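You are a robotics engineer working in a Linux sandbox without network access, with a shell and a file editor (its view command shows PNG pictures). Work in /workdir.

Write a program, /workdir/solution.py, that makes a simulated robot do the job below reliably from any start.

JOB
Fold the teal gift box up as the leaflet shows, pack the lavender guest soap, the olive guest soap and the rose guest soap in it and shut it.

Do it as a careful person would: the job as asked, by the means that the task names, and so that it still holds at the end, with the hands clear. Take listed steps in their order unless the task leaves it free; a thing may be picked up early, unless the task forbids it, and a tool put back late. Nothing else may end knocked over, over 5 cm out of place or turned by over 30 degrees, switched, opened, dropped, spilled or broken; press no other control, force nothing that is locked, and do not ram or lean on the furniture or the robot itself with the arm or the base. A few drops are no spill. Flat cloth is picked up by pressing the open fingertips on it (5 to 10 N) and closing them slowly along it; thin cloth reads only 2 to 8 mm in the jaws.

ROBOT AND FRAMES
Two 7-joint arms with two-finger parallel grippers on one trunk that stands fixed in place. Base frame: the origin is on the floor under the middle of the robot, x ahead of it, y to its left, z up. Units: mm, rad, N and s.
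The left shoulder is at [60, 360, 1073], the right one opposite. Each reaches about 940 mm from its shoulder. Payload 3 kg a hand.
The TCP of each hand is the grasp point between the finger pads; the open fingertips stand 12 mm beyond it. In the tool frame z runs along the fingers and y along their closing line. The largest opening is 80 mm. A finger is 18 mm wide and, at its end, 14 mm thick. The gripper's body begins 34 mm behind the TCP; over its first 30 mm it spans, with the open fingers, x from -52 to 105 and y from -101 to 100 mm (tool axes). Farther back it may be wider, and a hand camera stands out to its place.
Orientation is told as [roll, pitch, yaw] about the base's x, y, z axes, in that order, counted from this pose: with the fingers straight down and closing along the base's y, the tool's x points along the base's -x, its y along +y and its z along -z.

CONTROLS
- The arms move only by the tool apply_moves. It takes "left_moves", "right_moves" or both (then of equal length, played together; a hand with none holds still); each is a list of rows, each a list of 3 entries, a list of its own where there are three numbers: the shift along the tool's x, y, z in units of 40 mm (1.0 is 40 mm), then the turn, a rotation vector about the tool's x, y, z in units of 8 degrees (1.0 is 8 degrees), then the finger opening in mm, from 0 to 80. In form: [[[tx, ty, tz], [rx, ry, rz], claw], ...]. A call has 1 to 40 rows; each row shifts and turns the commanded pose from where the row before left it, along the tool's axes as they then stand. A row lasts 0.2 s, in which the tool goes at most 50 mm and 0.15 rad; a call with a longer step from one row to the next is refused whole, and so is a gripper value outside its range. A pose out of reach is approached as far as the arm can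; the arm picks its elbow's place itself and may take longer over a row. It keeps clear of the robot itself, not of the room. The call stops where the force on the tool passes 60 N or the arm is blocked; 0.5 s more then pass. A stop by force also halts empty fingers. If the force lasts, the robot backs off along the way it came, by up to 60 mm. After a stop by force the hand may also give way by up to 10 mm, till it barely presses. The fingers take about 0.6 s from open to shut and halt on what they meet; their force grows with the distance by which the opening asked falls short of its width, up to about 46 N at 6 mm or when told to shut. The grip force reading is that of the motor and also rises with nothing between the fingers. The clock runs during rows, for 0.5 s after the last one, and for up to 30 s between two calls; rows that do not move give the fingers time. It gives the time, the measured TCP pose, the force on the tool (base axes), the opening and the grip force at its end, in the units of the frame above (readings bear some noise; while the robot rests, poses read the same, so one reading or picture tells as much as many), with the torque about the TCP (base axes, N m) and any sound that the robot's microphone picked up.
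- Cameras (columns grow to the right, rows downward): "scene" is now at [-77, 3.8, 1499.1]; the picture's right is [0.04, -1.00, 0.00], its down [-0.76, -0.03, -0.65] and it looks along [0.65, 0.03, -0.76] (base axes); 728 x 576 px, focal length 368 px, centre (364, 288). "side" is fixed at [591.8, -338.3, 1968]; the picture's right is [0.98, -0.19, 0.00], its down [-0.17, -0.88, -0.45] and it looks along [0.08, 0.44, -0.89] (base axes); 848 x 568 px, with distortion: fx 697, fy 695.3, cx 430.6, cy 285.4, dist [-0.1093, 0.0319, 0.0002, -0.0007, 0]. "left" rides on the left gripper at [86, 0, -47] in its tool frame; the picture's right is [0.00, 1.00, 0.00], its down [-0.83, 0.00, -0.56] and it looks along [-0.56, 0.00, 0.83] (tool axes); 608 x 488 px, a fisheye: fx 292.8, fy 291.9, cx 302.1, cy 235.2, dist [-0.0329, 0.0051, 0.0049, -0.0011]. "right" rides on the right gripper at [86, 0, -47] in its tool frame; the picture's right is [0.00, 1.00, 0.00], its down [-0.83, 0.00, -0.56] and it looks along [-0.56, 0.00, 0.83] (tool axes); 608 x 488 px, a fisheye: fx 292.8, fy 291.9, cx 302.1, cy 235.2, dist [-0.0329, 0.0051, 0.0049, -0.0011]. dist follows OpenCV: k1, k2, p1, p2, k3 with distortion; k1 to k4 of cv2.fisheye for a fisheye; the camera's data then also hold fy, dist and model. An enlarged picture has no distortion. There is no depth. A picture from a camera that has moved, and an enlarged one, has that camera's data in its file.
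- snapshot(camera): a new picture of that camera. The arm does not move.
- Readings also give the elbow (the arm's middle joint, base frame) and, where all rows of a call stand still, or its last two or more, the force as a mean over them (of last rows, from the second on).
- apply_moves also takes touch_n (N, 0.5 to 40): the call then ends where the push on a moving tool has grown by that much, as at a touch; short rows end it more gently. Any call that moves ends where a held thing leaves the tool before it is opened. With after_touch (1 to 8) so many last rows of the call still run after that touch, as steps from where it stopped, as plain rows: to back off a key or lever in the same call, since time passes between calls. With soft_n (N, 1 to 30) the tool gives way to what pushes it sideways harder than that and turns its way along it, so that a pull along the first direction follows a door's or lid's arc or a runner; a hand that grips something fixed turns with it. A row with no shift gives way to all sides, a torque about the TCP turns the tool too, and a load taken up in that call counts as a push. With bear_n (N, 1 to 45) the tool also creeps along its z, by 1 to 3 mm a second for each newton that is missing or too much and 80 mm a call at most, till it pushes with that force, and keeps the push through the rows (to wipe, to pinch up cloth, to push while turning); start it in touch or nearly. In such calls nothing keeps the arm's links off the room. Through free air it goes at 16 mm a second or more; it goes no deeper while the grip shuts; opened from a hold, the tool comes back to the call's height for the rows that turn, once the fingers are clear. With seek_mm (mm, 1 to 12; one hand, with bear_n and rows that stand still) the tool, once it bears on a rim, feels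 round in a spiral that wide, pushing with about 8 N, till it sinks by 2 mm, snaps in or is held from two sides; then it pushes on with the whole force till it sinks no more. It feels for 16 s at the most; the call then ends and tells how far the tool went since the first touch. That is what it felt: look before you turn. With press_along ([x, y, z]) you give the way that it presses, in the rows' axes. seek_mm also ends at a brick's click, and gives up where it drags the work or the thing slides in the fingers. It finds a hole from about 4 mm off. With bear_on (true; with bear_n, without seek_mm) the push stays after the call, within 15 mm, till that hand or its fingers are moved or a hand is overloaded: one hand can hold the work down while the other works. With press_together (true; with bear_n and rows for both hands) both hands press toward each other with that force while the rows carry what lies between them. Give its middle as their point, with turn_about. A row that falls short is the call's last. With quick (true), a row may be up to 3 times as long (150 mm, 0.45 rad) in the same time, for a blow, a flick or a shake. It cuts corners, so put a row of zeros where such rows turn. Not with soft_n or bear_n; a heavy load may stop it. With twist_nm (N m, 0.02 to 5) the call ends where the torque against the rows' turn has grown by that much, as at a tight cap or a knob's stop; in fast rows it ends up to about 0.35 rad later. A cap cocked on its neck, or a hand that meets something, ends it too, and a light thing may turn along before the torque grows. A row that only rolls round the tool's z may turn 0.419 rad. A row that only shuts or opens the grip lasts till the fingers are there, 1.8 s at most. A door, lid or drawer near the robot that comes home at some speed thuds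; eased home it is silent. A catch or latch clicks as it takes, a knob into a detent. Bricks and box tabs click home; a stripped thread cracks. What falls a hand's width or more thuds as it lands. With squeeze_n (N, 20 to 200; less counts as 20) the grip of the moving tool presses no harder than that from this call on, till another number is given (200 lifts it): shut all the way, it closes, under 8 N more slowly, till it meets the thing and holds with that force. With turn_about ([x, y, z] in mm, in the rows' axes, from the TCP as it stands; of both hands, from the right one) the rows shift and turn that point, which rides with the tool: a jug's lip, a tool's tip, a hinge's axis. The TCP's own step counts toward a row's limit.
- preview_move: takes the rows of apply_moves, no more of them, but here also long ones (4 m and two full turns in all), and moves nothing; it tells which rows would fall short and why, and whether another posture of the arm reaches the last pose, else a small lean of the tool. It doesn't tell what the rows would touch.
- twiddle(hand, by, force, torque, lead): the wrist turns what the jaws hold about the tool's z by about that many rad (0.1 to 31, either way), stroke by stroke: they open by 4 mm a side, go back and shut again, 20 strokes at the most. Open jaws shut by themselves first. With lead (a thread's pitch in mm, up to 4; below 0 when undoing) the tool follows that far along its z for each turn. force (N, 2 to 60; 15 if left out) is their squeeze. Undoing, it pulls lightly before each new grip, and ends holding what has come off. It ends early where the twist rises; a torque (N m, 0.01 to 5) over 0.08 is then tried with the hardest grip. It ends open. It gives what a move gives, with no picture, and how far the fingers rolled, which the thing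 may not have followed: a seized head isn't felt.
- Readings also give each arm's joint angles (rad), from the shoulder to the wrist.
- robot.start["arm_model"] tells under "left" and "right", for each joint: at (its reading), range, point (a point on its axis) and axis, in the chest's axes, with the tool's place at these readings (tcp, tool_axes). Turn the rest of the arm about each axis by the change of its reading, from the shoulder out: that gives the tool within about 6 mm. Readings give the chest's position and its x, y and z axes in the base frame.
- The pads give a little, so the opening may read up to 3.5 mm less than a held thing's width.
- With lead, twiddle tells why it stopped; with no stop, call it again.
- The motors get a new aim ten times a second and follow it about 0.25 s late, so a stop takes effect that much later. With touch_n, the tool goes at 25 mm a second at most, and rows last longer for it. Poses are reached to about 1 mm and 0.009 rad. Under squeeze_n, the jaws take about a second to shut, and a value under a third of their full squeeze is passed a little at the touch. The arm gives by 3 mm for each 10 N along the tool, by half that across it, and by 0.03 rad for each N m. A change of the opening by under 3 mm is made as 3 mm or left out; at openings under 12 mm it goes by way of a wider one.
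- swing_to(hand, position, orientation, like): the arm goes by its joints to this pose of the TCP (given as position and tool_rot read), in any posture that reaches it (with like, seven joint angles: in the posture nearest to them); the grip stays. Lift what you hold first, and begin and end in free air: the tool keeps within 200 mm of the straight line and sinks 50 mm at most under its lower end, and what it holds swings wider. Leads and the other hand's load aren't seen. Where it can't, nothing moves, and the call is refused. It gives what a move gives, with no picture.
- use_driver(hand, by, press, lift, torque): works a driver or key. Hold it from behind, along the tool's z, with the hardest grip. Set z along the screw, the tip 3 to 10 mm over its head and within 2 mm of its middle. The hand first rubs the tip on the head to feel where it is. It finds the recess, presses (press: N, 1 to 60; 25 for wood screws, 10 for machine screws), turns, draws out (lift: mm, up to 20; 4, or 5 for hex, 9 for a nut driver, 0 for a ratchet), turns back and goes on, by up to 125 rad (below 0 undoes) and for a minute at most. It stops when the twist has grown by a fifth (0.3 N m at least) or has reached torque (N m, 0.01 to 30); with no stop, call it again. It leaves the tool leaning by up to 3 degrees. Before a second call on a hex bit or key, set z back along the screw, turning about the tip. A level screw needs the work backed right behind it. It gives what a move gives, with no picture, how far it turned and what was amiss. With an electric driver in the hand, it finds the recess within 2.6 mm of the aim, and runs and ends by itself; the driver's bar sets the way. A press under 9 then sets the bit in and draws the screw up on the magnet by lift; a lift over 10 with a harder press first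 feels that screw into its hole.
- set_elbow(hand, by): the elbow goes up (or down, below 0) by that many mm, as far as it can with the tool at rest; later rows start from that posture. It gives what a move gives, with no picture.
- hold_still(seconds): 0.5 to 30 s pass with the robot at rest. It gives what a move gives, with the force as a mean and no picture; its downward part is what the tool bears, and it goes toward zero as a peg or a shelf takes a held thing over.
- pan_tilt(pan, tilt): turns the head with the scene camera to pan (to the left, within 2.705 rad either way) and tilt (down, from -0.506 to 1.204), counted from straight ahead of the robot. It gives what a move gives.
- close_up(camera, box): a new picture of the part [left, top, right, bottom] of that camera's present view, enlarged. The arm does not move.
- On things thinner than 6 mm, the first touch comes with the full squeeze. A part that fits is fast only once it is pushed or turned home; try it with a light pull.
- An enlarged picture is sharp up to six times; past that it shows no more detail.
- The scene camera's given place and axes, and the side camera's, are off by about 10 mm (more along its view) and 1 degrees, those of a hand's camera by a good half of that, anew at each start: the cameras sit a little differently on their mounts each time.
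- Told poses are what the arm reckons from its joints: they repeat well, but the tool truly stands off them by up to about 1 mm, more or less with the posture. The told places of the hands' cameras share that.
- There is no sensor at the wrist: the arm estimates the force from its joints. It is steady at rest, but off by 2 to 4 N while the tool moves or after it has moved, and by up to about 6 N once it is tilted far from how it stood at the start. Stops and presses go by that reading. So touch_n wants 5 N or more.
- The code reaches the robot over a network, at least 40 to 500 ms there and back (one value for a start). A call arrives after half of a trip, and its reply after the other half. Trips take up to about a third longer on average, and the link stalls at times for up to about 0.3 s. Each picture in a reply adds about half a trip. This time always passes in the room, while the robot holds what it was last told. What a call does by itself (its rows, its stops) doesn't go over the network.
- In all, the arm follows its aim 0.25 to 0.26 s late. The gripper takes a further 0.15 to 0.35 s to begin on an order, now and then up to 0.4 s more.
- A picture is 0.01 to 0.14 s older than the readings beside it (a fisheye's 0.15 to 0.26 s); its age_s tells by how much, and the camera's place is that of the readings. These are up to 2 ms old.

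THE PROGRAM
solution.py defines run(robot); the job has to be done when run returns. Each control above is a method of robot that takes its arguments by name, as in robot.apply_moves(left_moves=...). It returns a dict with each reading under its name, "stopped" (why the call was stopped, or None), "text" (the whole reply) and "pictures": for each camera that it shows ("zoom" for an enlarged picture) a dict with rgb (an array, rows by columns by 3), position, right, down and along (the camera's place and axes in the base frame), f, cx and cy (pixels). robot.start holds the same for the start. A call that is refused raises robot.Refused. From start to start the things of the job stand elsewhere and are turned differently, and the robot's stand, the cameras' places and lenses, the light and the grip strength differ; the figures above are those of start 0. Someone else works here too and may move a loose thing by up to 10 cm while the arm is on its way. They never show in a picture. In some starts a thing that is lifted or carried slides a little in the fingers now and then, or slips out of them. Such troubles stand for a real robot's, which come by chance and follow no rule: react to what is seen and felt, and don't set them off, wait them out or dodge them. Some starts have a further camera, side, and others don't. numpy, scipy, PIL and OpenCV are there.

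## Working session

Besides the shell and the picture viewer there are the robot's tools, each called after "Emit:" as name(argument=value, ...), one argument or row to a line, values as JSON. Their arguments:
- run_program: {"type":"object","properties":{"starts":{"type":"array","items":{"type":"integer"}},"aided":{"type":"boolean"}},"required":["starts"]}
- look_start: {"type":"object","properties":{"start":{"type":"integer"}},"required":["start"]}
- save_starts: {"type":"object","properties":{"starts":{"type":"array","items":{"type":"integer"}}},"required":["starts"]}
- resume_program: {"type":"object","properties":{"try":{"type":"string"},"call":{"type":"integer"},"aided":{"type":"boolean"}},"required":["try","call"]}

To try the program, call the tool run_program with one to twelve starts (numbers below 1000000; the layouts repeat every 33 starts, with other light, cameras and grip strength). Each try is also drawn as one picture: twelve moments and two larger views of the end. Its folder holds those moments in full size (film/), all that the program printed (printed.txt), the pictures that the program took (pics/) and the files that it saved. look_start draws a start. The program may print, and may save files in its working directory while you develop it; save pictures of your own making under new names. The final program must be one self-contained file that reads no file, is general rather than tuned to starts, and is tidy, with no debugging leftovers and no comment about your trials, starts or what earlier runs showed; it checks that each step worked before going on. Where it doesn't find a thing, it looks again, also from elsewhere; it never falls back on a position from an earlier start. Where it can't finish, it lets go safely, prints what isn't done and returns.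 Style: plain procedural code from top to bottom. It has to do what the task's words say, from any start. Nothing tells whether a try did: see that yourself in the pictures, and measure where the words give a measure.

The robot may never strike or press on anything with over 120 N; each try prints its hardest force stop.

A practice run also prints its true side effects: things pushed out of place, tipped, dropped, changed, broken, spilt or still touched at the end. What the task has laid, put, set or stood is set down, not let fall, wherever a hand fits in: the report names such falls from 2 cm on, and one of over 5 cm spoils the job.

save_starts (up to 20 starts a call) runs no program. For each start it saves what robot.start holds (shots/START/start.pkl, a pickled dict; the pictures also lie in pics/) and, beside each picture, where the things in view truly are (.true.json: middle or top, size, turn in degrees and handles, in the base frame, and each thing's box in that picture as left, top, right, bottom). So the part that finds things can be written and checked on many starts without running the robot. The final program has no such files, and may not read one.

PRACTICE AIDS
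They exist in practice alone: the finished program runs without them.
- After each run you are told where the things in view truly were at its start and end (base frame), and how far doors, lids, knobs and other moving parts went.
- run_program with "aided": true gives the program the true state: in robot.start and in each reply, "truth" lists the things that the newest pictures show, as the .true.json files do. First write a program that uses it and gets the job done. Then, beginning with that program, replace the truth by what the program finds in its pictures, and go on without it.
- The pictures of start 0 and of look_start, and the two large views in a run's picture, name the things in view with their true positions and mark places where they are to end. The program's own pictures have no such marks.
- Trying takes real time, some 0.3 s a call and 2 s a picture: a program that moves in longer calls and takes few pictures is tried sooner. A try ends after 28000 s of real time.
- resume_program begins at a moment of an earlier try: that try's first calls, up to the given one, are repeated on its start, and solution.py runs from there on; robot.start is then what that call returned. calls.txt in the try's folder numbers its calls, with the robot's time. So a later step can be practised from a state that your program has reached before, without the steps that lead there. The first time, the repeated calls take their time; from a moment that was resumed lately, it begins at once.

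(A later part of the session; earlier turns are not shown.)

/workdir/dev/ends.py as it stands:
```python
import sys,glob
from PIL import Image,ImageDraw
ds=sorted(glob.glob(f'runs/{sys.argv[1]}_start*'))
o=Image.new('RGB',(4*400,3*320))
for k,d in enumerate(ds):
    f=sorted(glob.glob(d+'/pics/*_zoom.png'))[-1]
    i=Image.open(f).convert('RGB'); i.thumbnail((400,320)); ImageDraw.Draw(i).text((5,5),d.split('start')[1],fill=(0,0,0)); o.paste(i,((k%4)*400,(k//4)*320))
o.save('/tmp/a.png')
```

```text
truly, at the end (base frame, mm): teal gift box middle [611.0, -37.0, 742.0], turned -6.0 degrees; lavender guest soap middle [653.0, -34.0, 754.0], turned -96.0 degrees; teal gift box inside top [612.0, -35.0, 744.0], turned -6.0 degrees; olive guest soap middle [613.0, -29.0, 754.0], turned -97.0 degrees; rose guest soap middle [582.0, -25.0, 762.0], turned -97.0 degrees; hand towel middle [512.0, -666.0, 1173.0], its own corners [[393.0, -646.0, 1045.0], [626.0, -698.0, 1047.0], [628.0, -675.0, 1055.0], [398.0, -636.0, 1057.0]], 6% lying open; teal gift box left front ear middle [538.0, -88.0, 766.0], turned to 89.6 degrees (shut 90.0, open 0.0)
truly, parts that move: teal gift box left side turns from 90 (shut) to 0 (open) degrees: 0 at the start, 0 to 133.7 on the way, 89.8 at the end; teal gift box left back ear turns from 90 (shut) to 0 (open) degrees: 0 at the start, 0 to 150.1 on the way, 89.4 at the end; teal gift box left front ear turns from 90 (shut) to 0 (open) degrees: -0 at the start, -0 to 130.4 on the way, 89.6 at the end; teal gift box left lid wing turns from 90 (shut) to 0 (open) degrees: 0 at the start, 0 to 162 on the way, 94.3 at the end; teal gift box back wall turns from 90 (shut) to 0 (open) degrees: -0 at the start, -0.6 to 90.5 on the way, 87.6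 at the end; teal gift box front wall turns from 90 (shut) to 0 (open) degrees: -0 at the start, -0 to 90.5 on the way, 89.4 at the end; teal gift box wall top turns from 90 (shut) to 0 (open) degrees: -0 at the start, -0 to 97.8 on the way, 91 at the end; teal gift box inner wall turns from 90 (shut) to 0 (open) degrees: -0 at the start, -0 to 112.3 on the way, 88.1 at the end
pack_soap: the right hand did not get where it was sent (stopped in row 6 (right hand): the held thing left the tool; the commanded pose is now the measured one)
The box is folded, packed and shut.

start 1104: the program ran to its end; ended at 1100 s after 517 calls; force stops 0; side effects: none; picture: runs/122_start1104/film.png
truly, at the start (base frame, mm): teal gift box middle [561.0, 67.0, 746.0], turned -127.0 degrees; lavender guest soap middle [518.0, -186.0, 765.0], turned -147.0 degrees; teal gift box inside top [562.0, 66.0, 747.0], turned -127.0 degrees; olive guest soap middle [554.0, -249.0, 765.0], turned -150.0 degrees; rose guest soap middle [590.0, -311.0, 765.0], turned -153.0 degrees; hand towel middle [523.0, -535.0, 1177.0], its own corners [[403.0, -521.0, 1049.0], [638.0, -562.0, 1051.0], [639.0, -539.0, 1059.0], [408.0, -511.0, 1060.0]], 6% lying open; soap drying board middle [554.0, -249.0, 749.0], turned -150.0 degrees; teal gift box front wall middle [493.0, 119.0, 746.0], turned to -0.0 degrees (shut 90.0, open 0.0); teal gift box wall top middle [471.0, 136.0, 746.0], turned to -0.0 degrees (shut 90.0, open 0.0); teal gift box right front ear middle [418.0, 24.0, 746.0], turned to -0.0 degrees (shut 90.0, open 0.0); teal gift box inner wall middle [450.0, 152.0, 746.0], turned to -0.0 degrees (shut 90.0, open 0.0); teal gift box right side middle [488.0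, -29.0, 746.0], turned to 0.0 degrees (shut 90.0, open 0.0); teal gift box back wall middle [629.0, 15.0, 746.0], turned to -0.0 degrees (shut 90.0, open 0.0); teal gift box right back ear middle [555.0, -81.0, 746.0], turned to 0.0 degrees (shut 90.0, open 0.0); teal gift box left front ear middle [565.0, 216.0, 746.0], turned to -0.0 degrees (shut 90.0, open 0.0); teal gift box left side middle [634.0, 163.0, 746.0], turned to 0.0 degrees (shut 90.0, open 0.0)
truly, at the end (base frame, mm): teal gift box middle [609.0, 47.0, 746.0], turned -11.0 degrees; lavender guest soap middle [650.0, 46.0, 758.0], turned 79.0 degrees; teal gift box inside top [610.0, 49.0, 747.0], turned -11.0 degrees; olive guest soap middle [607.0, 54.0, 758.0], turned 79.0 degrees; rose guest soap middle [566.0, 62.0, 758.0], turned 78.0 degrees; hand towel middle [523.0, -535.0, 1177.0], its own corners [[403.0, -521.0, 1049.0], [638.0, -562.0, 1051.0], [639.0, -539.0, 1059.0], [408.0, -511.0, 1060.0]], 6% lying open; soap drying board middle [554.0, -249.0, 749.0], turned -150.0 degrees
truly, parts that move: teal gift box front wall turns from 90 (shut) to 0 (open) degrees: -0 at the start, -0 to 90.6 on the way, 89.4 at the end; teal gift box wall top turns from 90 (shut) to 0 (open) degrees: -0 at the start, -0 to 98.4 on the way, 91.6 at the end; teal gift box right front ear turns from 90 (shut) to 0 (open) degrees: -0 at the start, -0 to 131.6 on the way, 89.6 at the end; teal gift box inner wall turns from 90 (shut) to 0 (open) degrees: -0 at the start, -0.1 to 111.9 on the way, 87.5 at the end; teal gift box right side turns from 90 (shut) to 0 (open) degrees: 0 at the start, 0 to 132.3 on the way, 89.7 at the end; teal gift box back wall turns from 90 (shut) to 0 (open) degrees: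 -0 at the start, -0.6 to 90.5 on the way, 87.5 at the end; teal gift box right back ear turns from 90 (shut) to 0 (open) degrees: 0 at the start, 0 to 150.3 on the way, 89.4 at the end; teal gift box left front ear turns from 90 (shut) to 0 (open) degrees: -0 at the start, -0 to 128.9 on the way, 89.6 at the end
The box is folded, packed and shut.

start 1105: the program ran to its end; ended at 1400 s after 580 calls; force stops 0; side effects: none; picture: runs/122_start1105/film.png
truly, at the start (base frame, mm): teal gift box middle [551.0, 91.0, 745.0], turned 106.0 degrees; lavender guest soap middle [546.0, -267.0, 764.0], turned 70.0 degrees; teal gift box inside top [550.0, 91.0, 746.0], turned 106.0 degrees; olive guest soap middle [480.0, -239.0, 764.0], turned 67.0 degrees; rose guest soap middle [414.0, -211.0, 764.0], turned 64.0 degrees; hand towel middle [443.0, -577.0, 1176.0], its own corners [[325.0, -554.0, 1048.0], [556.0, -613.0, 1050.0], [559.0, -590.0, 1058.0], [330.0, -544.0, 1059.0]], 6% lying open; soap drying board middle [480.0, -239.0, 748.0], turned 67.0 degrees; teal gift box right front ear middle [602.0, 231.0, 745.0], turned to -0.0 degrees (shut 90.0, open 0.0); teal gift box wall top middle [660.0, 123.0, 745.0], turned to 0.0 degrees (shut 90.0, open 0.0); teal gift box front wall middle [634.0, 115.0, 745.0], turned to -0.0 degrees (shut 90.0, open 0.0); teal gift box inner wall middle [686.0, 130.0, 745.0], turned to 0.0 degrees (shut 90.0, open 0.0); teal gift box right side middle [518.0, 207.0, 745.0], turned to 0.0 degrees (shut 90.0, open 0.0); teal gift box left front ear middle [669.0, 0.0, 745.0], turned to -0.0 degrees (shut 90.0, open 0.0); teal gift box right back ear middle [436.0, 184.0, 745.0], turned to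 0.0 degrees (shut 90.0, open 0.0); teal gift box back wall middle [469.0, 68.0, 745.0], turned to -0.0 degrees (shut 90.0, open 0.0); teal gift box left side middle [585.0, -25.0, 745.0], turned to -0.0 degrees (shut 90.0, open 0.0)
truly, at the end (base frame, mm): teal gift box middle [604.0, 55.0, 745.0], turned 4.0 degrees; lavender guest soap middle [644.0, 66.0, 757.0], turned 93.0 degrees; teal gift box inside top [604.0, 57.0, 746.0], turned 4.0 degrees; olive guest soap middle [600.0, 63.0, 757.0], turned 94.0 degrees; rose guest soap middle [559.0, 61.0, 757.0], turned -87.0 degrees; hand towel middle [443.0, -577.0, 1176.0], its own corners [[325.0, -554.0, 1048.0], [556.0, -613.0, 1050.0], [559.0, -590.0, 1058.0], [330.0, -544.0, 1059.0]], 6% lying open; soap drying board middle [480.0, -239.0, 748.0], turned 67.0 degrees
truly, parts that move: teal gift box right front ear turns from 90 (shut) to 0 (open) degrees: -0 at the start, -1.1 to 128.3 on the way, 89.6 at the end; teal gift box wall top turns from 90 (shut) to 0 (open) degrees: 0 at the start, -0.3 to 97 on the way, 90.7 at the end; teal gift box front wall turns from 90 (shut) to 0 (open) degrees: -0 at the start, -0 to 90.5 on the way, 89.4 at the end; teal gift box inner wall turns from 90 (shut) to 0 (open) degrees: 0 at the start, -0.7 to 111.2 on the way, 88.4 at the end; teal gift box right side turns from 90 (shut) to 0 (open) degrees: 0 at the start, 0 to 134.8 on the way, 89.8 at the end; teal gift box left front ear turns from 90 (shut) to 0 (open) degrees: -0 at the start, -0.4 to 126.1 on the way, 89.6 at the end; teal gift box right back ear turns from 90 (shut) to 0 (open) degrees: 0 at the start, -1.1 to 149.5 on the way, 89.4 at the end; teal gift box back wall turns from 90 (shut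) to 0 (open) degrees: -0 at the start, -0.5 to 90.5 on the way, 87.6 at the end
The box is folded, packed and shut.

start 1106: the program ran to its end; ended at 1199 s after 560 calls; force stops 0; side effects: none; picture: runs/122_start1106/film.png
truly, at the start (base frame, mm): teal gift box middle [552.0, 159.0, 736.0], turned 18.0 degrees; lavender guest soap middle [504.0, -148.0, 755.0], turned -73.0 degrees; teal gift box inside top [552.0, 161.0, 737.0], turned 18.0 degrees; olive guest soap middle [574.0, -131.0, 755.0], turned -76.0 degrees; rose guest soap middle [644.0, -114.0, 755.0], turned -79.0 degrees; hand towel middle [588.0, -412.0, 1167.0], its own corners [[468.0, -430.0, 1039.0], [706.0, -408.0, 1041.0], [701.0, -386.0, 1049.0], [470.0, -418.0, 1050.0]], 6% lying open; soap drying board middle [574.0, -131.0, 739.0], turned -76.0 degrees; teal gift box back wall middle [526.0, 241.0, 736.0], turned to -0.0 degrees (shut 90.0, open 0.0); teal gift box lid middle [502.0, 318.0, 736.0], turned to -0.0 degrees (shut 90.0, open 0.0); teal gift box left back ear middle [412.0, 204.0, 736.0], turned to 0.0 degrees (shut 90.0, open 0.0); teal gift box left lid wing middle [397.0, 287.0, 736.0], turned to 0.0 degrees (shut 90.0, open 0.0); teal gift box lid flap middle [479.0, 390.0, 736.0], turned to 0.0 degrees (shut 90.0, open 0.0); teal gift box left side middle [437.0, 123.0, 736.0], turned to 0.0 degrees (shut 90.0, open 0.0); teal gift box right back ear middle [641.0, 277.0, 736.0], turned to 0.0 degrees (shut 90.0, open 0.0); teal gift box right lid wing middle [606.0, 354.0, 736.0], turned to 0.0 degrees (shut 90.0, open 0.0); teal gift box right side middle [667.0, 196.0, 736.0], turned to 0.0 degrees (shut 90.0, open 0.0)
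truly, at the end (base frame, mm): teal gift box middle [508.0, 136.0, 736.0], turned 8.0 degrees; lavender guest soap middle [547.0, 149.0, 748.0], turned -84.0 degrees; teal gift box inside top [508.0, 138.0, 737.0], turned 8.0 degrees; olive guest soap middle [504.0, 143.0, 748.0], turned -83.0 degrees; rose guest soap middle [462.0, 137.0, 748.0], turned -83.0 degrees; hand towel middle [588.0, -412.0, 1167.0], its own corners [[468.0, -430.0, 1039.0], [706.0, -408.0, 1041.0], [701.0, -386.0, 1049.0], [470.0, -418.0, 1050.0]], 6% lying open; teal gift box left back ear middle [431.0, 185.0, 760.0], turned to 89.4 degrees (shut 90.0, open 0.0); teal gift box back wall middle [500.0, 198.0, 760.0], turned to 87.8 degrees (shut 90.0, open 0.0)
truly, parts that move: teal gift box back wall turns from 90 (shut) to 0 (open) degrees: -0 at the start, -0.5 to 90.6 on the way, 87.8 at the end; teal gift box lid turns from 90 (shut) to 0 (open) degrees: -0 at the start, -0.5 to 95 on the way, 95 at the end; teal gift box left back ear turns from 90 (shut) to 0 (open) degrees: 0 at the start, 0 to 150.7 on the way, 89.4 at the end; teal gift box left lid wing turns from 90 (shut) to 0 (open) degrees: 0 at the start, -0.1 to 162 on the way, 93.3 at the end; teal gift box lid flap turns from 90 (shut) to 0 (open) degrees: 0 at the start, 0 to 116.3 on the way, 84.6 at the end; teal gift box left side turns from 90 (shut) to 0 (open) degrees: 0 at the start, 0 to 131.5 on the way, 89.7 at the end; teal gift box right back ear turns from 90 (shut) to 0 (open) degrees: 0 at the start, 0 to 149.6 on the way, 89.4 at the end; teal gift box right lid wing turns from 90 (shut) to 0 (open) degrees: 0 at the start, 0 to 160.8 on the way, 92.6 at the end
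The box is folded, packed and shut.

start 1107: the program ran to its end; ended at 1207 s after 567 calls; force stops 0; side effects: none; picture: runs/122_start1107/film.png
truly, at the start (base frame, mm): teal gift box middle [519.0, 292.0, 750.0], turned -7.0 degrees; lavender guest soap middle [468.0, -38.0, 769.0], turned -84.0 degrees; teal gift box inside top [520.0, 294.0, 751.0], turned -7.0 degrees; olive guest soap middle [540.0, -35.0, 769.0], turned -87.0 degrees; rose guest soap middle [612.0, -31.0, 769.0], turned -90.0 degrees; teal gift box back wall middle [530.0, 378.0, 750.0], turned to -0.0 degrees (shut 90.0, open 0.0); soap drying board middle [540.0, -35.0, 753.0], turned -87.0 degrees; teal gift box lid middle [539.0, 458.0, 750.0], turned to -0.0 degrees (shut 90.0, open 0.0); teal gift box right back ear middle [649.0, 362.0, 750.0], turned to 0.0 degrees (shut 90.0, open 0.0); teal gift box left back ear middle [410.0, 392.0, 750.0], turned to 0.0 degrees (shut 90.0, open 0.0); teal gift box right lid wing middle [649.0, 447.0, 750.0], turned to 0.0 degrees (shut 90.0, open 0.0); teal gift box left lid wing middle [431.0, 474.0, 750.0], turned to 0.0 degrees (shut 90.0, open 0.0); teal gift box right side middle [639.0, 278.0, 750.0], turned to 0.0 degrees (shut 90.0, open 0.0); teal gift box left side middle [400.0, 307.0, 750.0], turned to 0.0 degrees (shut 90.0, open 0.0); teal gift box lid flap middle [549.0, 533.0, 750.0], turned to 0.0 degrees (shut 90.0, open 0.0); teal gift box front wall middle [509.0, 207.0, 750.0], turned to -0.0 degrees (shut 90.0, open 0.0)
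truly, at the end (base frame, mm): teal gift box middle [471.0, 210.0, 750.0], turned 15.0 degrees; lavender guest soap middle [510.0, 228.0, 762.0], turned -75.0 degrees; teal gift box inside top [470.0, 211.0, 751.0], turned 15.0 degrees; olive guest soap middle [471.0, 217.0, 762.0], turned -75.0 degrees; rose guest soap middle [432.0, 207.0, 762.0], turned -75.0 degrees; hand towel middle [694.0, -367.0, 1181.0], its own corners [[577.0, -400.0, 1053.0], [810.0, -348.0, 1055.0], [802.0, -326.0, 1063.0], [577.0, -389.0, 1064.0]], 6% lying open; teal gift box left back ear middle [388.0, 248.0, 774.0], turned to 89.8 degrees (shut 90.0, open 0.0); teal gift box back wall middle [455.0, 269.0, 774.0], turned to 90.3 degrees (shut 90.0, open 0.0); teal gift box right back ear middle [523.0, 284.0, 774.0], turned to 89.8 degrees (shut 90.0, open 0.0); teal gift box lid middle [470.0, 214.0, 794.0], turned to 93.0 degrees (shut 90.0, open 0.0); teal gift box left lid wing middle [383.0, 189.0, 777.0], turned to 94.1 degrees (shut 90.0, open 0.0); teal gift box left side middle [378.0, 184.0, 774.0], turned to 89.6 degrees (shut 90.0, open 0.0); teal gift box right lid wing middle [558.0, 237.0, 777.0], turned to 93.6 degrees (shut 90.0, open 0.0); teal gift box right side middle [564.0, 235.0, 774.0], turned to 89.6 degrees (shut 90.0, open 0.0); teal gift box wall top middle [486.0, 153.0, 798.0], turned to 92.5 degrees (shut 90.0, open 0.0); small yellow t-shirt middle [599.0, 719.0, 778.0], its own corners (two of the hem, then the upper outer ends) [[551.0, 690.0, 750.0], [547.0, 754.0, 750.0], [557.0, 807.0, 749.0], [646.0, 713.0, 749.0]], the middle of its top edge [575.0, 766.0, 781.0], 21% lying open
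truly, parts that move: teal gift box back wall turns from 90 (shut) to 0 (open) degrees: -0 at the start, -1.2 to 90.5 on the way, 90.3 at the end; teal gift box lid turns from 90 (shut) to 0 (open) degrees: -0 at the start, -0.5 to 93 on the way, 93 at the end; teal gift box right back ear turns from 90 (shut) to 0 (open) degrees: 0 at the start, 0 to 151.3 on the way, 89.8 at the end; teal gift box left back ear turns from 90 (shut) to 0 (open) degrees: 0 at the start, -0.1 to 149.9 on the way, 89.8 at the end; teal gift box right lid wing turns from 90 (shut) to 0 (open) degrees: 0 at the start, 0 to 159.9 on the way, 93.6 at the end; teal gift box left lid wing turns from 90 (shut) to 0 (open) degrees: 0 at the start, -0.1 to 160.5 on the way, 94.1 at the end; teal gift box right side turns from 90 (shut) to 0 (open) degrees: 0 at the start, 0 to 133.1 on the way, 89.6 at the end; teal gift box left side turns from 90 (shut) to 0 (open) degrees: 0 at the start, 0 to 134.2 on the way, 89.6 at the end
The box is folded, packed and shut.

start 1108: the program ran to its end; ended at 1208 s after 580 calls; force stops 0; side effects: none; picture: runs/122_start1108/film.png
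truly, at the start (base frame, mm): teal gift box middle [578.0, 254.0, 747.0], turned 20.0 degrees; lavender guest soap middle [659.0, -68.0, 766.0], turned -35.0 degrees; teal gift box inside top [578.0, 256.0, 748.0], turned 20.0 degrees; olive guest soap middle [703.0, -11.0, 766.0], turned -38.0 degrees; rose guest soap middle [747.0, 46.0, 766.0], turned -41.0 degrees; teal gift box lid middle [523.0, 411.0, 747.0], turned to -0.0 degrees (shut 90.0, open 0.0); teal gift box back wall middle [550.0, 335.0, 747.0], turned to -0.0 degrees (shut 90.0, open 0.0); teal gift box lid flap middle [497.0, 482.0, 747.0], turned to 0.0 degrees (shut 90.0, open 0.0); teal gift box left lid wing middle [418.0, 377.0, 747.0], turned to 0.0 degrees (shut 90.0, open 0.0); teal gift box left back ear middle [436.0, 294.0, 747.0], turned to 0.0 degrees (shut 90.0, open 0.0); teal gift box right lid wing middle [625.0, 450.0, 747.0], turned to 0.0 degrees (shut 90.0, open 0.0); teal gift box right back ear middle [663.0, 375.0, 747.0], turned to 0.0 degrees (shut 90.0, open 0.0); teal gift box left side middle [465.0, 214.0, 747.0], turned to 0.0 degrees (shut 90.0, open 0.0); teal gift box right side middle [692.0, 295.0, 747.0], turned to 0.0 degrees (shut 90.0, open 0.0); teal gift box front wall middle [607.0, 173.0, 747.0], turned to -0.0 degrees (shut 90.0, open 0.0); hand towel middle [744.0, -344.0, 1178.0], its own corners [[627.0, -376.0, 1050.0], [861.0, -327.0, 1052.0], [854.0, -305.0, 1060.0], [628.0, -364.0, 1061.0]], 6% lying open
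truly, at the end (base frame, mm): teal gift box middle [551.0, 144.0, 747.0], turned 9.0 degrees; lavender guest soap middle [589.0, 158.0, 759.0], turned -82.0 degrees; teal gift box inside top [551.0, 146.0, 748.0], turned 9.0 degrees; olive guest soap middle [547.0, 152.0, 759.0], turned -82.0 degrees; rose guest soap middle [505.0, 146.0, 759.0], turned -82.0 degrees; hand towel middle [744.0, -344.0, 1178.0], its own corners [[627.0, -376.0, 1050.0], [861.0, -327.0, 1052.0], [854.0, -305.0, 1060.0], [628.0, -364.0, 1061.0]], 6% lying open; teal gift box left back ear middle [473.0, 191.0, 771.0], turned to 89.4 degrees (shut 90.0, open 0.0); teal gift box back wall middle [541.0, 206.0, 771.0], turned to 87.6 degrees (shut 90.0, open 0.0)
truly, parts that move: teal gift box lid turns from 90 (shut) to 0 (open) degrees: -0 at the start, -0.3 to 95.2 on the way, 95.2 at the end; teal gift box back wall turns from 90 (shut) to 0 (open) degrees: -0 at the start, -0.5 to 90.5 on the way, 87.6 at the end; teal gift box lid flap turns from 90 (shut) to 0 (open) degrees: 0 at the start, 0 to 114.8 on the way, 84.4 at the end; teal gift box left lid wing turns from 90 (shut) to 0 (open) degrees: 0 at the start, 0 to 161 on the way, 92.8 at the end; teal gift box left back ear turns from 90 (shut) to 0 (open) degrees: 0 at the start, 0 to 149.7 on the way, 89.4 at the end; teal gift box right lid wing turns from 90 (shut) to 0 (open) degrees: 0 at the start, 0 to 158.7 on the way, 91.6 at the end; teal gift box right back ear turns from 90 (shut) to 0 (open) degrees: 0 at the start, 0 to 150.7 on the way, 89.4 at the end; teal gift box left side turns from 90 (shut) to 0 (open) degrees: 0 at the start, 0 to 132.7 on the way, 89.7 at the end
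pack_soap: the fingers did not get the rose soap
The box is folded, packed and shut.

start 1109: the program ran to its end; ended at 1355 s after 637 calls; force stops 0; side effects: none; picture: runs/122_start1109/film.png
truly, at the start (base frame, mm): teal gift box middle [657.0, 231.0, 742.0], turned -84.0 degrees; lavender guest soap middle [650.0, -64.0, 761.0], turned -83.0 degrees; teal gift box inside top [659.0, 231.0, 744.0], turned -84.0 degrees; olive guest soap middle [721.0, -59.0, 761.0], turned -86.0 degrees; rose guest soap middle [793.0, -54.0, 761.0], turned -89.0 degrees; teal gift box left front ear middle [557.0, 341.0, 742.0], turned to -0.0 degrees (shut 90.0, open 0.0); teal gift box inner wall middle [518.0, 215.0, 742.0], turned to -0.0 degrees (shut 90.0, open 0.0); teal gift box wall top middle [545.0, 218.0, 742.0], turned to -0.0 degrees (shut 90.0, open 0.0); teal gift box left side middle [644.0, 351.0, 742.0], turned to 0.0 degrees (shut 90.0, open 0.0); teal gift box front wall middle [572.0, 221.0, 742.0], turned to -0.0 degrees (shut 90.0, open 0.0); hand towel middle [742.0, -385.0, 1174.0], its own corners [[623.0, -405.0, 1045.0], [860.0, -379.0, 1047.0], [855.0, -356.0, 1056.0], [625.0, -394.0, 1057.0]], 6% lying open; soap drying board middle [721.0, -59.0, 746.0], turned -86.0 degrees; teal gift box left back ear middle [728.0, 360.0, 742.0], turned to 0.0 degrees (shut 90.0, open 0.0); teal gift box right front ear middle [584.0, 102.0, 742.0], turned to -0.0 degrees (shut 90.0, open 0.0); teal gift box back wall middle [742.0, 241.0, 742.0], turned to -0.0 degrees (shut 90.0, open 0.0); teal gift box right side middle [670.0, 111.0, 742.0], turned to 0.0 degrees (shut 90.0, open 0.0)
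truly, at the end (base frame, mm): teal gift box middle [580.0, 138.0, 742.0], turned 10.0 degrees; lavender guest soap middle [620.0, 151.0, 754.0], turned -81.0 degrees; teal gift box inside top [580.0, 139.0, 744.0], turned 10.0 degrees; olive guest soap middle [577.0, 144.0, 754.0], turned -81.0 degrees; rose guest soap middle [535.0, 136.0, 754.0], turned 99.0 degrees; hand towel middle [742.0, -385.0, 1174.0], its own corners [[623.0, -405.0, 1045.0], [860.0, -379.0, 1047.0], [855.0, -356.0, 1056.0], [625.0, -394.0, 1057.0]], 6% lying open; teal gift box left back ear middle [501.0, 183.0, 766.0], turned to 89.4 degrees (shut 90.0, open 0.0)
truly, parts that move: teal gift box left front ear turns from 90 (shut) to 0 (open) degrees: -0 at the start, -0 to 131.6 on the way, 89.6 at the end; teal gift box inner wall turns from 90 (shut) to 0 (open) degrees: -0 at the start, -1.3 to 110.7 on the way, 87.1 at the end; teal gift box wall top turns from 90 (shut) to 0 (open) degrees: -0 at the start, -1 to 98.2 on the way, 92.1 at the end; teal gift box left side turns from 90 (shut) to 0 (open) degrees: 0 at the start, 0 to 133.2 on the way, 89.8 at the end; teal gift box front wall turns from 90 (shut) to 0 (open) degrees: -0 at the start, -0 to 90.6 on the way, 89.4 at the end; teal gift box left back ear turns from 90 (shut) to 0 (open) degrees: 0 at the start, 0 to 149.2 on the way, 89.4 at the end; teal gift box right front ear turns from 90 (shut) to 0 (open) degrees: -0 at the start, -0 to 133.4 on the way, 89.6 at the end; teal gift box back wall turns from 90 (shut) to 0 (open) degrees: -0 at the start, -0.5 to 90.5 on the way, 87.6 at the end
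The box is folded, packed and shut.

start 1110: the program ran to its end; ended at 1111 s after 550 calls; force stops 0; side effects: none; picture: runs/122_start1110/film.png
truly, at the start (base frame, mm): teal gift box middle [580.0, 299.0, 742.0], turned -113.0 degrees; lavender guest soap middle [620.0, -80.0, 761.0], turned -10.0 degrees; teal gift box inside top [581.0, 299.0, 744.0], turned -113.0 degrees; olive guest soap middle [636.0, -10.0, 761.0], turned -13.0 degrees; rose guest soap middle [653.0, 60.0, 761.0], turned -16.0 degrees; teal gift box left side middle [626.0, 411.0, 742.0], turned to 0.0 degrees (shut 90.0, open 0.0); teal gift box left front ear middle [545.0, 444.0, 742.0], turned to -0.0 degrees (shut 90.0, open 0.0); teal gift box front wall middle [501.0, 332.0, 742.0], turned to -0.0 degrees (shut 90.0, open 0.0); teal gift box wall top middle [475.0, 343.0, 742.0], turned to -0.0 degrees (shut 90.0, open 0.0); teal gift box left back ear middle [705.0, 378.0, 742.0], turned to 0.0 degrees (shut 90.0, open 0.0); teal gift box back wall middle [659.0, 267.0, 742.0], turned to -0.0 degrees (shut 90.0, open 0.0); teal gift box inner wall middle [451.0, 353.0, 742.0], turned to -0.0 degrees (shut 90.0, open 0.0); soap drying board middle [636.0, -10.0, 746.0], turned -13.0 degrees; teal gift box right side middle [534.0, 188.0, 742.0], turned to 0.0 degrees (shut 90.0, open 0.0); teal gift box left lid wing middle [778.0, 336.0, 742.0], turned to 0.0 degrees (shut 90.0, open 0.0); teal gift box lid middle [733.0, 236.0, 742.0], turned to -0.0 degrees (shut 90.0, open 0.0)
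truly, at the end (base frame, mm): teal gift box middle [511.0, 204.0, 742.0], turned 4.0 degrees; lavender guest soap middle [551.0, 214.0, 754.0], turned -86.0 degrees; teal gift box inside top [511.0, 206.0, 744.0], turned 4.0 degrees; olive guest soap middle [508.0, 211.0, 754.0], turned -86.0 degrees; rose guest soap middle [466.0, 209.0, 754.0], turned 94.0 degrees; hand towel middle [645.0, -321.0, 1173.0], its own corners [[525.0, -337.0, 1045.0], [763.0, -320.0, 1047.0], [759.0, -297.0, 1055.0], [527.0, -326.0, 1057.0]], 6% lying open; teal gift box left back ear middle [437.0, 257.0, 766.0], turned to 89.5 degrees (shut 90.0, open 0.0); teal gift box back wall middle [506.0, 266.0, 766.0], turned to 87.6 degrees (shut 90.0, open 0.0); teal gift box left lid wing middle [420.0, 202.0, 769.0], turned to 92.6 degrees (shut 90.0, open 0.0); teal gift box left side middle [415.0, 196.0, 766.0], turned to 89.8 degrees (shut 90.0, open 0.0); teal gift box lid middle [510.0, 211.0, 787.0], turned to 95.5 degrees (shut 90.0, open 0.0); teal gift box right back ear middle [576.0, 267.0, 766.0], turned to 89.5 degrees (shut 90.0, open 0.0)
truly, parts that move: teal gift box left side turns from 90 (shut) to 0 (open) degrees: 0 at the start, 0 to 133.1 on the way, 89.8 at the end; teal gift box left front ear turns from 90 (shut) to 0 (open) degrees: -0 at the start, -0 to 129.8 on the way, 89.6 at the end; teal gift box front wall turns from 90 (shut) to 0 (open) degrees: -0 at the start, -0 to 90.5 on the way, 89.4 at the end; teal gift box wall top turns from 90 (shut) to 0 (open) degrees: -0 at the start, -1.3 to 94.1 on the way, 90.5 at the end; teal gift box left back ear turns from 90 (shut) to 0 (open) degrees: 0 at the start, 0 to 149.6 on the way, 89.5 at the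 end; teal gift box back wall turns from 90 (shut) to 0 (open) degrees: -0 at the start, -0.6 to 90.5 on the way, 87.6 at the end; teal gift box inner wall turns from 90 (shut) to 0 (open) degrees: -0 at the start, -1.3 to 109.5 on the way, 88.6 at the end; teal gift box right side turns from 90 (shut) to 0 (open) degrees: 0 at the start, 0 to 133.4 on the way, 89.8 at the end
The box is folded, packed and shut.

start 1111: the program ran to its end; ended at 1182 s after 542 calls; force stops 0; side effects: none; picture: runs/122_start1111/film.png
truly, at the start (base frame, mm): teal gift box middle [651.0, 140.0, 751.0], turned -52.0 degrees; lavender guest soap middle [664.0, -140.0, 770.0], turned -70.0 degrees; teal gift box inside top [653.0, 141.0, 752.0], turned -52.0 degrees; olive guest soap middle [733.0, -119.0, 770.0], turned -73.0 degrees; rose guest soap middle [801.0, -98.0, 770.0], turned -76.0 degrees; teal gift box left side middle [577.0, 235.0, 751.0], turned to 0.0 degrees (shut 90.0, open 0.0); teal gift box left back ear middle [645.0, 288.0, 751.0], turned to 0.0 degrees (shut 90.0, open 0.0); teal gift box back wall middle [719.0, 193.0, 751.0], turned to -0.0 degrees (shut 90.0, open 0.0); teal gift box left front ear middle [508.0, 182.0, 751.0], turned to -0.0 degrees (shut 90.0, open 0.0); hand towel middle [680.0, -446.0, 1182.0], its own corners [[561.0, -468.0, 1054.0], [798.0, -439.0, 1056.0], [792.0, -416.0, 1064.0], [562.0, -457.0, 1065.0]], 6% lying open; teal gift box front wall middle [584.0, 88.0, 751.0], turned to -0.0 degrees (shut 90.0, open 0.0); soap drying board middle [733.0, -119.0, 754.0], turned -73.0 degrees; teal gift box left lid wing middle [718.0, 330.0, 751.0], turned to 0.0 degrees (shut 90.0, open 0.0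); teal gift box wall top middle [562.0, 71.0, 751.0], turned to -0.0 degrees (shut 90.0, open 0.0); teal gift box lid middle [783.0, 242.0, 751.0], turned to -0.0 degrees (shut 90.0, open 0.0); teal gift box right front ear middle [656.0, -9.0, 751.0], turned to -0.0 degrees (shut 90.0, open 0.0)
truly, at the end (base frame, mm): teal gift box middle [551.0, 104.0, 751.0], turned 5.0 degrees; lavender guest soap middle [592.0, 116.0, 763.0], turned -86.0 degrees; teal gift box inside top [550.0, 106.0, 752.0], turned 5.0 degrees; olive guest soap middle [548.0, 112.0, 763.0], turned -86.0 degrees; rose guest soap middle [506.0, 108.0, 763.0], turned 95.0 degrees; hand towel middle [680.0, -446.0, 1182.0], its own corners [[561.0, -468.0, 1054.0], [798.0, -439.0, 1056.0], [792.0, -416.0, 1064.0], [562.0, -457.0, 1065.0]], 6% lying open
truly, parts that move: teal gift box left side turns from 90 (shut) to 0 (open) degrees: 0 at the start, 0 to 132.4 on the way, 89.7 at the end; teal gift box left back ear turns from 90 (shut) to 0 (open) degrees: 0 at the start, 0 to 149.2 on the way, 89.4 at the end; teal gift box back wall turns from 90 (shut) to 0 (open) degrees: -0 at the start, -0.7 to 90.5 on the way, 87.6 at the end; teal gift box left front ear turns from 90 (shut) to 0 (open) degrees: -0 at the start, -0 to 128.8 on the way, 89.6 at the end; teal gift box front wall turns from 90 (shut) to 0 (open) degrees: -0 at the start, -0 to 90.5 on the way, 89.4 at the end; teal gift box left lid wing turns from 90 (shut) to 0 (open) degrees: 0 at the start, 0 to 160.6 on the way, 93.4 at the end; teal gift box wall top turns from 90 (shut) to 0 (open) degrees: -0 at the start, -0 to 94.7 on the way, 91.5 at the end; teal gift box lid turns from 90 (shut) to 0 (open) degrees: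 -0 at the start, -0.5 to 95.2 on the way, 95.2 at the end
pack_soap: the right hand did not get where it was sent (stopped in row 5 (right hand): the held thing left the tool; the commanded pose is now the measured one)
The box is folded, packed and shut.
```

```bash
cd /workdir && python dev/ends.py 122 && cat runs/122_start1103/printed.txt && ls runs/122_start1103 runs/122_start1103/pics | tail -40
```

```text
pack_soap: the right hand did not get where it was sent (stopped in row 6 (right hand): the held thing left the tool; the commanded pose is now the measured one)
The box is folded, packed and shut.
569_zoom.json
569_zoom.png
570_zoom.json
570_zoom.png
571_zoom.json
571_zoom.png
572_zoom.json
572_zoom.png
573_zoom.json
573_zoom.png
574_zoom.json
574_zoom.png
575_zoom.json
575_zoom.png
576_zoom.json
576_zoom.png
577_zoom.json
577_zoom.png
578_zoom.json
578_zoom.png
579_zoom.json
579_zoom.png
580_zoom.json
580_zoom.png
581_zoom.json
581_zoom.png
582_zoom.json
582_zoom.png
583_zoom.json
583_zoom.png
584_zoom.json
584_zoom.png
588_right.json
588_right.png
593_zoom.json
593_zoom.png
624_zoom.json
624_zoom.png
634_zoom.json
634_zoom.png
```

View /tmp/a.png

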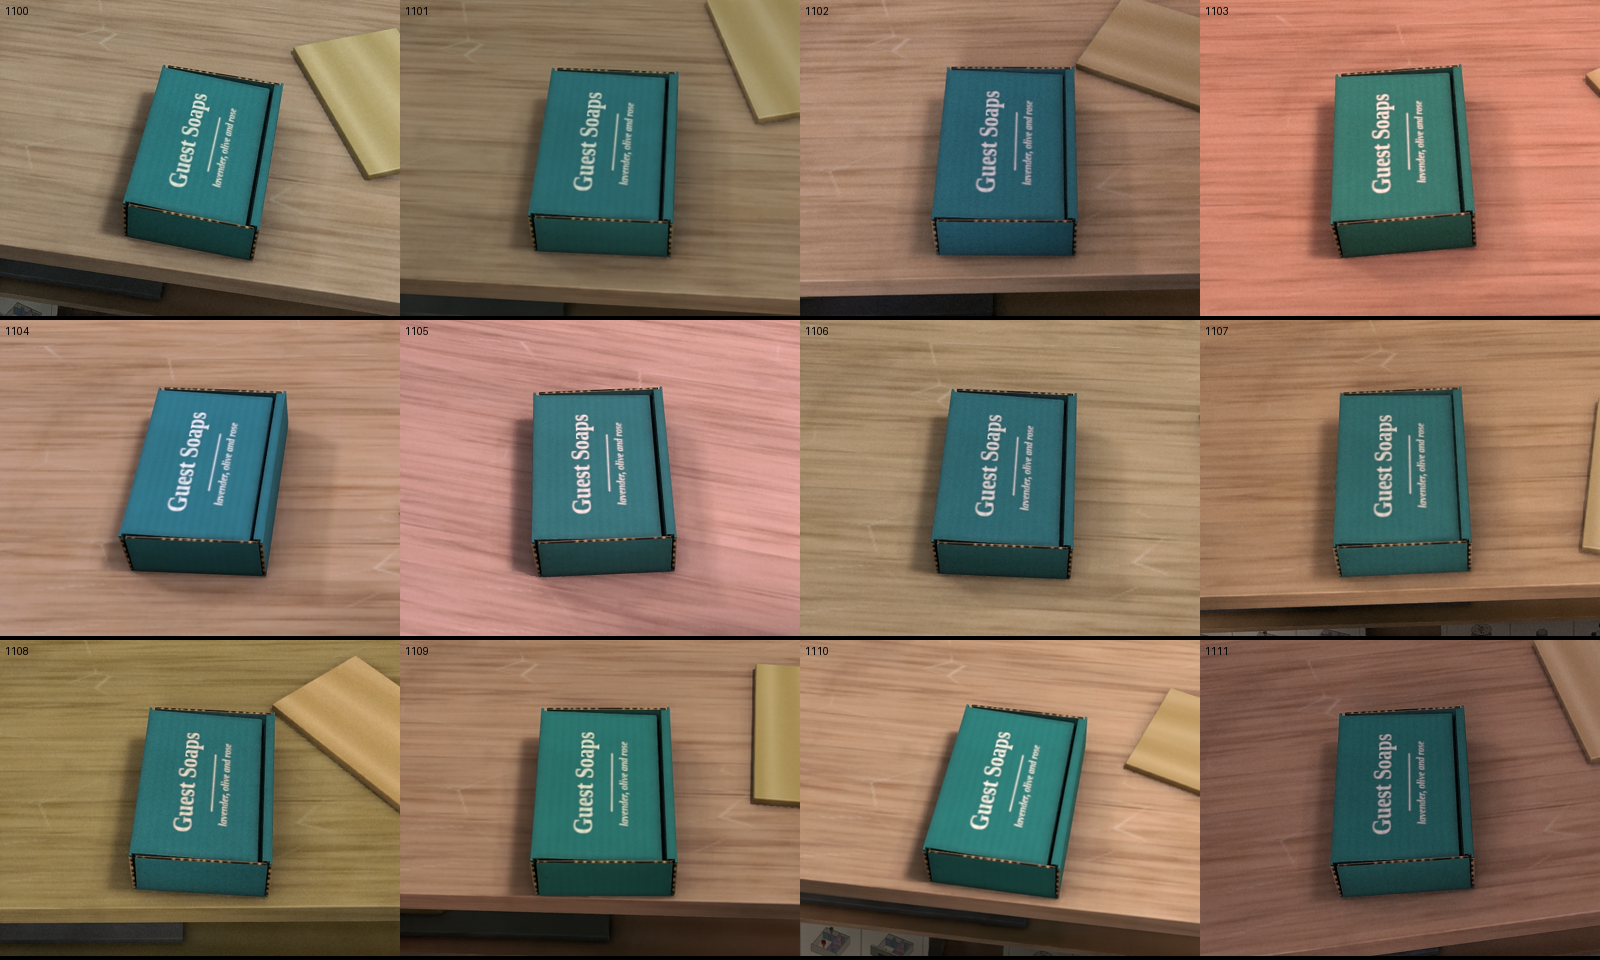

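```bash
cd /workdir && for s in 1102 1103 1111; do echo == $s; grep -n "left the tool" runs/122_start$s/calls.txt | cut -c1-260; done; cat src/p5*.py | sed -n 1,330p
```

```text
== 1102
== 1103
== 1111
# ---------------------------------------------------------------- folding the walls

EDGE_GIVE = 2  # how far the card's edge yields to the fingertips


def sag(point):
    """How far the card may hang down at a point of the box's frame, by how far that lies beyond the table."""
    overhang = -mapped(S.inside, carried(ground_frame(), point)[:2])
    return np.interp(overhang, [20, 80], [0, 6])


def leading_corner(axes, out, opening=0):
    """The edge of the fingertips that leads when they move against the direction out."""
    across = -np.round(axes.T @ out)[:2] * [FINGER_HALF_WIDTH, FINGER_THICKNESS + opening / 2]
    return (*across, TIP[2])


def come_down(hand, point, axes, gap, corner=TIP, least_sag=0):
    """Lowers the shut fingers beside the card to just clear of the table, and tells whether they felt it."""
    travel(hand, spot(point + 8 * UP, axes, 0, corner))
    # The joints' friction can feel like a touch, so one that comes early has to be felt again, more firmly.
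    for force in (5, 8):
        on_table = not move(hand, spot(point - 5 * UP, axes, 0, corner), step=1, touch_n=force)
        if where(hand, corner)[2] < TOUCH_GAP + 1:
            break
    if not on_table:
        gap -= max(least_sag, sag(point))
    elif where(hand, corner)[2] > 5:
        raise Stuck("the fingers came down on something")
    else:
        S.height_error[hand] += where(hand, corner)[2] - TOUCH_GAP
        S.aim[hand] = tool(hand)
    move(hand, spot(point + (TOUCH_GAP + gap) * UP, axes, 0, corner))
    return on_table


def push_blank(hand, contact, inward, heading, distance, lean):
    """Pushes the flat blank along the table by its edge."""
    facing = 180 + 55 * SIDES[hand] - S.box["yaw"]
    axes = attitude(facing + wrap(inward - facing, 180), lean * toward(inward)[:2])
    edge, corner = np.append(contact, 0), leading_corner(axes, -toward(inward))
    gap, path = 1.3, []
    S.failed_pushes.append(contact)
    on_table = come_down(hand, edge - 14 * toward(inward), axes, gap, corner)
    S.failed_pushes.clear()
    for part in np.linspace(0, 1, 9):
        x, y, turn = push_result(contact, heading, part * distance)
        pushed = frame((x, y, 0), turn * UP)
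        height = TOUCH_GAP + gap - (0 if on_table else sag(carried(pushed, edge)))
        path.append(spot(edge + height * UP, axes, 0, corner, ground_frame() @ pushed))
    move(hand, *path, step=5, touch_n=10)
    x, y, turn = push_result(contact, heading, max(0, (where(hand, corner) - edge) @ toward(heading)))
    S.box["x"], S.box["y"] = laid(box_place(), [(x, y)])[0]
    S.box["yaw"] += turn
    move(hand, shifted(hand, 3 * UP - 8 * toward(inward)))


def place_blank():
    """Pushes the blank to where both hands can work on it, and corrects the cameras' places there."""
    goal = best_place(FOR_WALLS, slid=False)
    good = min(25, merit(goal, FOR_WALLS) - 6)
    for _ in range(16):
        push = plan_push(goal) if merit(box_place(), FOR_WALLS) < good else None
        if push is None:
            break
        push_blank(*push)
        look()
    if merit(box_place(), FOR_WALLS) < good - 25:
        raise Stuck("the flat box is not where both hands reach it")
    middle = carried(ground_frame(), BALANCE)
    if (fit_box(view_from_above("left", middle), place_unknowns(S.box), 10) < 0.5 or not align_scene_camera()
            or fit_box(view_from_above("right", middle), mount_unknowns("right"), 30) < 0.5):
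        raise Stuck("the views of the flat box do not agree")


def side_of(hand):
    """The sign of the box's x on this hand's side."""
    return SIDES[hand] if sin(S.box["yaw"]) < 0 else -SIDES[hand]


def other(hand):
    return HANDS[1 - HANDS.index(hand)]


def outward(hand, lean, turn=0):
    """The attitude in which the two hands fit side by side: the camera and the wrist to the outside."""
    return attitude(90 - 90 * side_of(hand) + turn, (side_of(hand) * lean, 0))


def press_on(hand, point, axes, opening, force, corner=TIP):
    travel(hand, spot(point + 12 * UP, axes, opening, corner))
    touch_down(hand, 20)
    if where(hand, corner)[2] > point[2] + 9:
        raise Stuck(f"the {hand} hand came down on something")
    bear(hand, force, bear_on=True)


def hold_down(hand, x, y, lean, opening, force=25):
    """Presses the card to the table, x from the middle on the hand's own side."""
    press_on(hand, (side_of(hand) * x, y, CARD), outward(hand, lean), opening, force)


def lift_edge(hand, crease, out, width, heading, angle):
    """Presses the fingertips against a flat panel's edge and takes it up, so that it stays off the table.

    Gives how much farther out than expected the edge was felt.
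    """
    def resistance():
        return S.read[hand + "_ft_force"] @ ground_frame()[:3, :3] @ out

    axes = attitude(heading, -3 * out[:2])
    corner = leading_corner(axes, out)
    for gap, least_sag in ((0.8, 0), (0.6, 4), (0.4, 6)):
        come_down(hand, crease + (width + 6) * out, axes, gap, corner, least_sag)
        reading_error = np.clip(resistance(), 0, 4)
        bear(hand, float(min(18, 12 + 2 * S.retries) + reading_error), -out)
        farther = (where(hand, corner) - crease) @ out - width + EDGE_GIVE
        caught = resistance() > 6 + reading_error and farther > -7
        if caught:
            # The arc widens a little, so that the pressure eases and the card does not buckle.
            arc = [(width + a / 40) * (sin(a) * UP + cos(a) * out) - width * out for a in range(3, angle + 1, 3)]
            move(hand, *[shifted(hand, shift) for shift in arc], step=4)
        move(hand, spot(crease + (width + 16) * out + 30 * UP, axes, 0, corner), step=12)
        S.aim[hand] = tool(hand)
        if caught:
            return farther
    raise Stuck("the fingers did not catch the card's edge")


def behind_panel(width, angle):
    """How far out from the crease and how high the fingertips stand to push a panel over to this angle."""
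    radius = np.interp(angle, [70, 90, 110], [width, width - 8, width - 12])
    out = radius * cos(angle) + CARD / 2 * sin(angle) - np.interp(angle, [0, 70, 130, 170], [3, 0, 0, 6])
    return out, max(2.5, radius * sin(angle) + CARD / 2 * (1 - cos(angle)) - np.interp(angle, [70, 90], [8, 0]))


def fold_panel(hand, name, crease, out, width, headings, lean, angle, seconds):
    """Lifts a flat panel, pushes it well past where it is to stay, and holds it while the crease sets."""
    def at(along, height, part):
        axes = attitude(headings[1], (side_of(hand) * lean * min(1, part), 0))
        return spot(crease + along * out + height * UP, axes, 0, leading_corner(axes, out))

    out, lies_flat = toward(out), S.box[name] < 15
    expect({name: KEPT_BEND * angle})
    if lies_flat:
        S.edge_error[name] = lift_edge(hand, crease, out, width, headings[0], 45)
    else:
        travel(hand, at(width + 16, 30, 0))
    crease = crease + min(2, S.edge_error.get(name, 0)) * out
    go(hand, at(width + 16, 30, 0), at(width + 8, 2.5, 0))
    move(hand, *[at(*behind_panel(width, a), a / 90) for a in range(10, angle + 1, 5)], step=5, touch_n=16)
    if (where(hand) - crease) @ out > behind_panel(width, angle - 15)[0] + 22:
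        raise Stuck(f"the {name} was not pushed far enough")
    wait(seconds)
    rise(hand, 100)
    look()
    if S.box[name] < KEPT_BEND * angle - 20:
        raise Stuck(f"the {name} did not stay folded")


def fold_side(hand):
    hold_down(other(hand), 50, 0, 12, 50, 22)
    out = 90 - 90 * side_of(hand)
    fold_panel(hand, f"{hand} side", (side_of(hand) * 96.5, 0, 0), out, 48, (270, out), 12, 135, 6)


def fold_ear(hand, end, angle):
    """Straddles the side with open fingers and draws the ear at its front (-1) or back (1) end in."""
    side = side_of(hand)

    def at(a, opening, shift=(0, 0, 0)):
        axes = outward(hand, np.interp(a, [110, 140], [12, 5]), -side * end * np.interp(a, [10, 60], [28, 8]))
        radius = np.interp(a, [90, 91, 120, 170], [46, 28.6, 28.6, 60])
        off = np.interp(a, [130, 160], [1.5, 4.5])
        point = ([100, 58.2, 0] + radius * toward(a + 90) + off * toward(a)) * [side, end, 0]
        point -= axes @ [FINGER_HALF_WIDTH * (1 if a > 90 else -1), opening / 2 * np.sign(axes[1, 1] * end), 0]
        point[2] = np.interp(a, [30, 60, 120, 150], [14, 17, 17, 11])
        return spot(point + shift, axes, opening)

    expect({f"{hand} {'back' if end > 0 else 'front'} ear": KEPT_BEND * angle})
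    travel(hand, at(-10, 80, (side * 12, 0, 48)), 100)
    go(hand, at(-10, 80), step=8, touch_n=10)
    move(hand, *[at(a, 80) for a in range(0, 61, 10)], step=5, touch_n=12)
    grip(hand, 40)
    move(hand, *[at(a, 40) for a in range(90, angle + 1, 10)], step=5, touch_n=18)
    if length(tool(hand)[:3, 3] - at(angle, 40)[0][:3, 3]) > 14:
        raise Stuck("the ear was not drawn in far enough")
    if end > 0:
        wait(5)
    move(hand, *[at(a, 40) for a in range(angle, 109, -10)], step=5)
    move(hand, at(80, 80), at(60, 80), step=5)
    rise(hand, 100)


def fold_ears(hand):
    hold_down(other(hand), 22 if S.box[f"{other(hand)} back ear"] > 45 else 45, 0, 12, 40, 20)
    expect({f"{hand} side": 73})
    fold_ear(hand, 1, 150)
    fold_ear(hand, -1, 130)
    look()


def roll_front():
    """Folds the front wall up and the inner wall over it, and presses the tabs home."""
    hold_down("left", 8, 98, 10, 80)
    crease, out, width = np.array([53, -109.6, 0]), toward(270), 55
    lies_flat = S.box["front wall"] + S.box["wall top"] < 20
    expect({"front wall": 90, "wall top": 90, "inner wall": 90})

    def leading(y, z, lean=0):
        axes = attitude(0, (10, -lean))
        return spot((66, y, z), axes, 44, leading_corner(axes, out, 44))

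    def backing(z, lean, opening, slack=0):
        """The outer finger holds the front wall upright while the inner one turns the inner wall down."""
        return spot((66, FRONT - 5 - slack, z), attitude(0, (10, -lean)), opening, (0, max(opening, 10) / 2, TIP[2]))

    arc = [behind_panel(width, a) for a in range(15, 81, 5)]
    sweep = [leading(-61.6 - 72 * cos(a), 73 * sin(a), min(42, a - 35)) for a in range(48, 109, 12)]
    if lies_flat:
        lift_edge("right", crease, out, width, 0, 60)
    else:
        travel("right", leading(-205, 30))
    go("right", leading(-205, 30), leading(-200, 6), leading(-175, 5), step=8)
    move("right", *[leading(crease[1] - along, height) for along, height in arc], step=5, touch_n=15)
    # The inner finger carries the walls up till the outer one is behind the front wall.
    for _ in range(3):
        move("right", *sweep, backing(39, 35, 36), step=5, touch_n=20)
        if where("right")[1] > -55:
            break
        move("right", *sweep[:-2][::-1], step=10)
    else:
        raise Stuck("the front wall does not come up")
    # Pressed level with the front wall drawn back, the inner wall rights the sides by their ears.
    # It goes down only with the front wall upright and no ear drawn in; an ear springs back when the wall is eased.
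    for force, slack in ((22, 8), (25, 8), (28, -3), (31, 8), (31, -5), (34, 8), (34, -5)):
        move("right", backing(29, 35, 36, slack), step=3, touch_n=force)
        if move("right", backing(30, 0, 36), step=3, touch_n=force):
            break
        move("right", backing(41, 38, 36, 4), backing(39, 35, 36), step=3, touch_n=30)
    else:
        raise Stuck("the inner wall does not go down over the ears")
    # The robot may stop by itself where the inner wall's edge slides off the finger's pad.
    for _ in range(4):
        if move("right", backing(16, 0, 27), step=3, touch_n=25):
            break
    rise("left", 100)
    for _ in range(3):
        if move("right", backing(12, -6, 27), backing(15, -6, 27), step=3, touch_n=25):
            break
    else:
        raise Stuck("the inner wall does not go down to the floor")
    # The tabs drag on the floor. Rocking the hand as it squeezes lifts the inner wall and lets them slide.
    for _ in range(6):
        move("right", *[backing(16, lean, 0) for lean in (-6, -6, -6, -6, -3, 0, 3, 6, 6)])
        if S.read["right_gripper_width"] < 10.5:
            break
    if not 5 < S.read["right_gripper_width"] < 16:
        raise Stuck("the fingers did not get the front wall")
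    move("right", backing(15, 0, 0))
    press_on("left", (-42, FRONT, RIM + 3), outward("left", 12), 0, 30)
    # With a light squeeze the fingers slide down the front wall and draw the inner wall along.
    grip("right", 0, squeeze_n=20)
    for z in (12, 9, 6, 5, 5, 5, 5):
        if S.clicks < 2:
            move("right", *[backing(z, lean, 0) for lean in (0, -3, -6, -3, 0)])
    grip("right", 30, squeeze_n=200)
    rise("right", 100)
    look()
    if S.clicks < 2 or S.box["front wall"] < 80:
        raise Stuck("the tabs did not click home")
    S.box.update({name: 90 for name in PANELS if name.endswith(("side", "ear", "top", "inner wall", "front wall"))})
```

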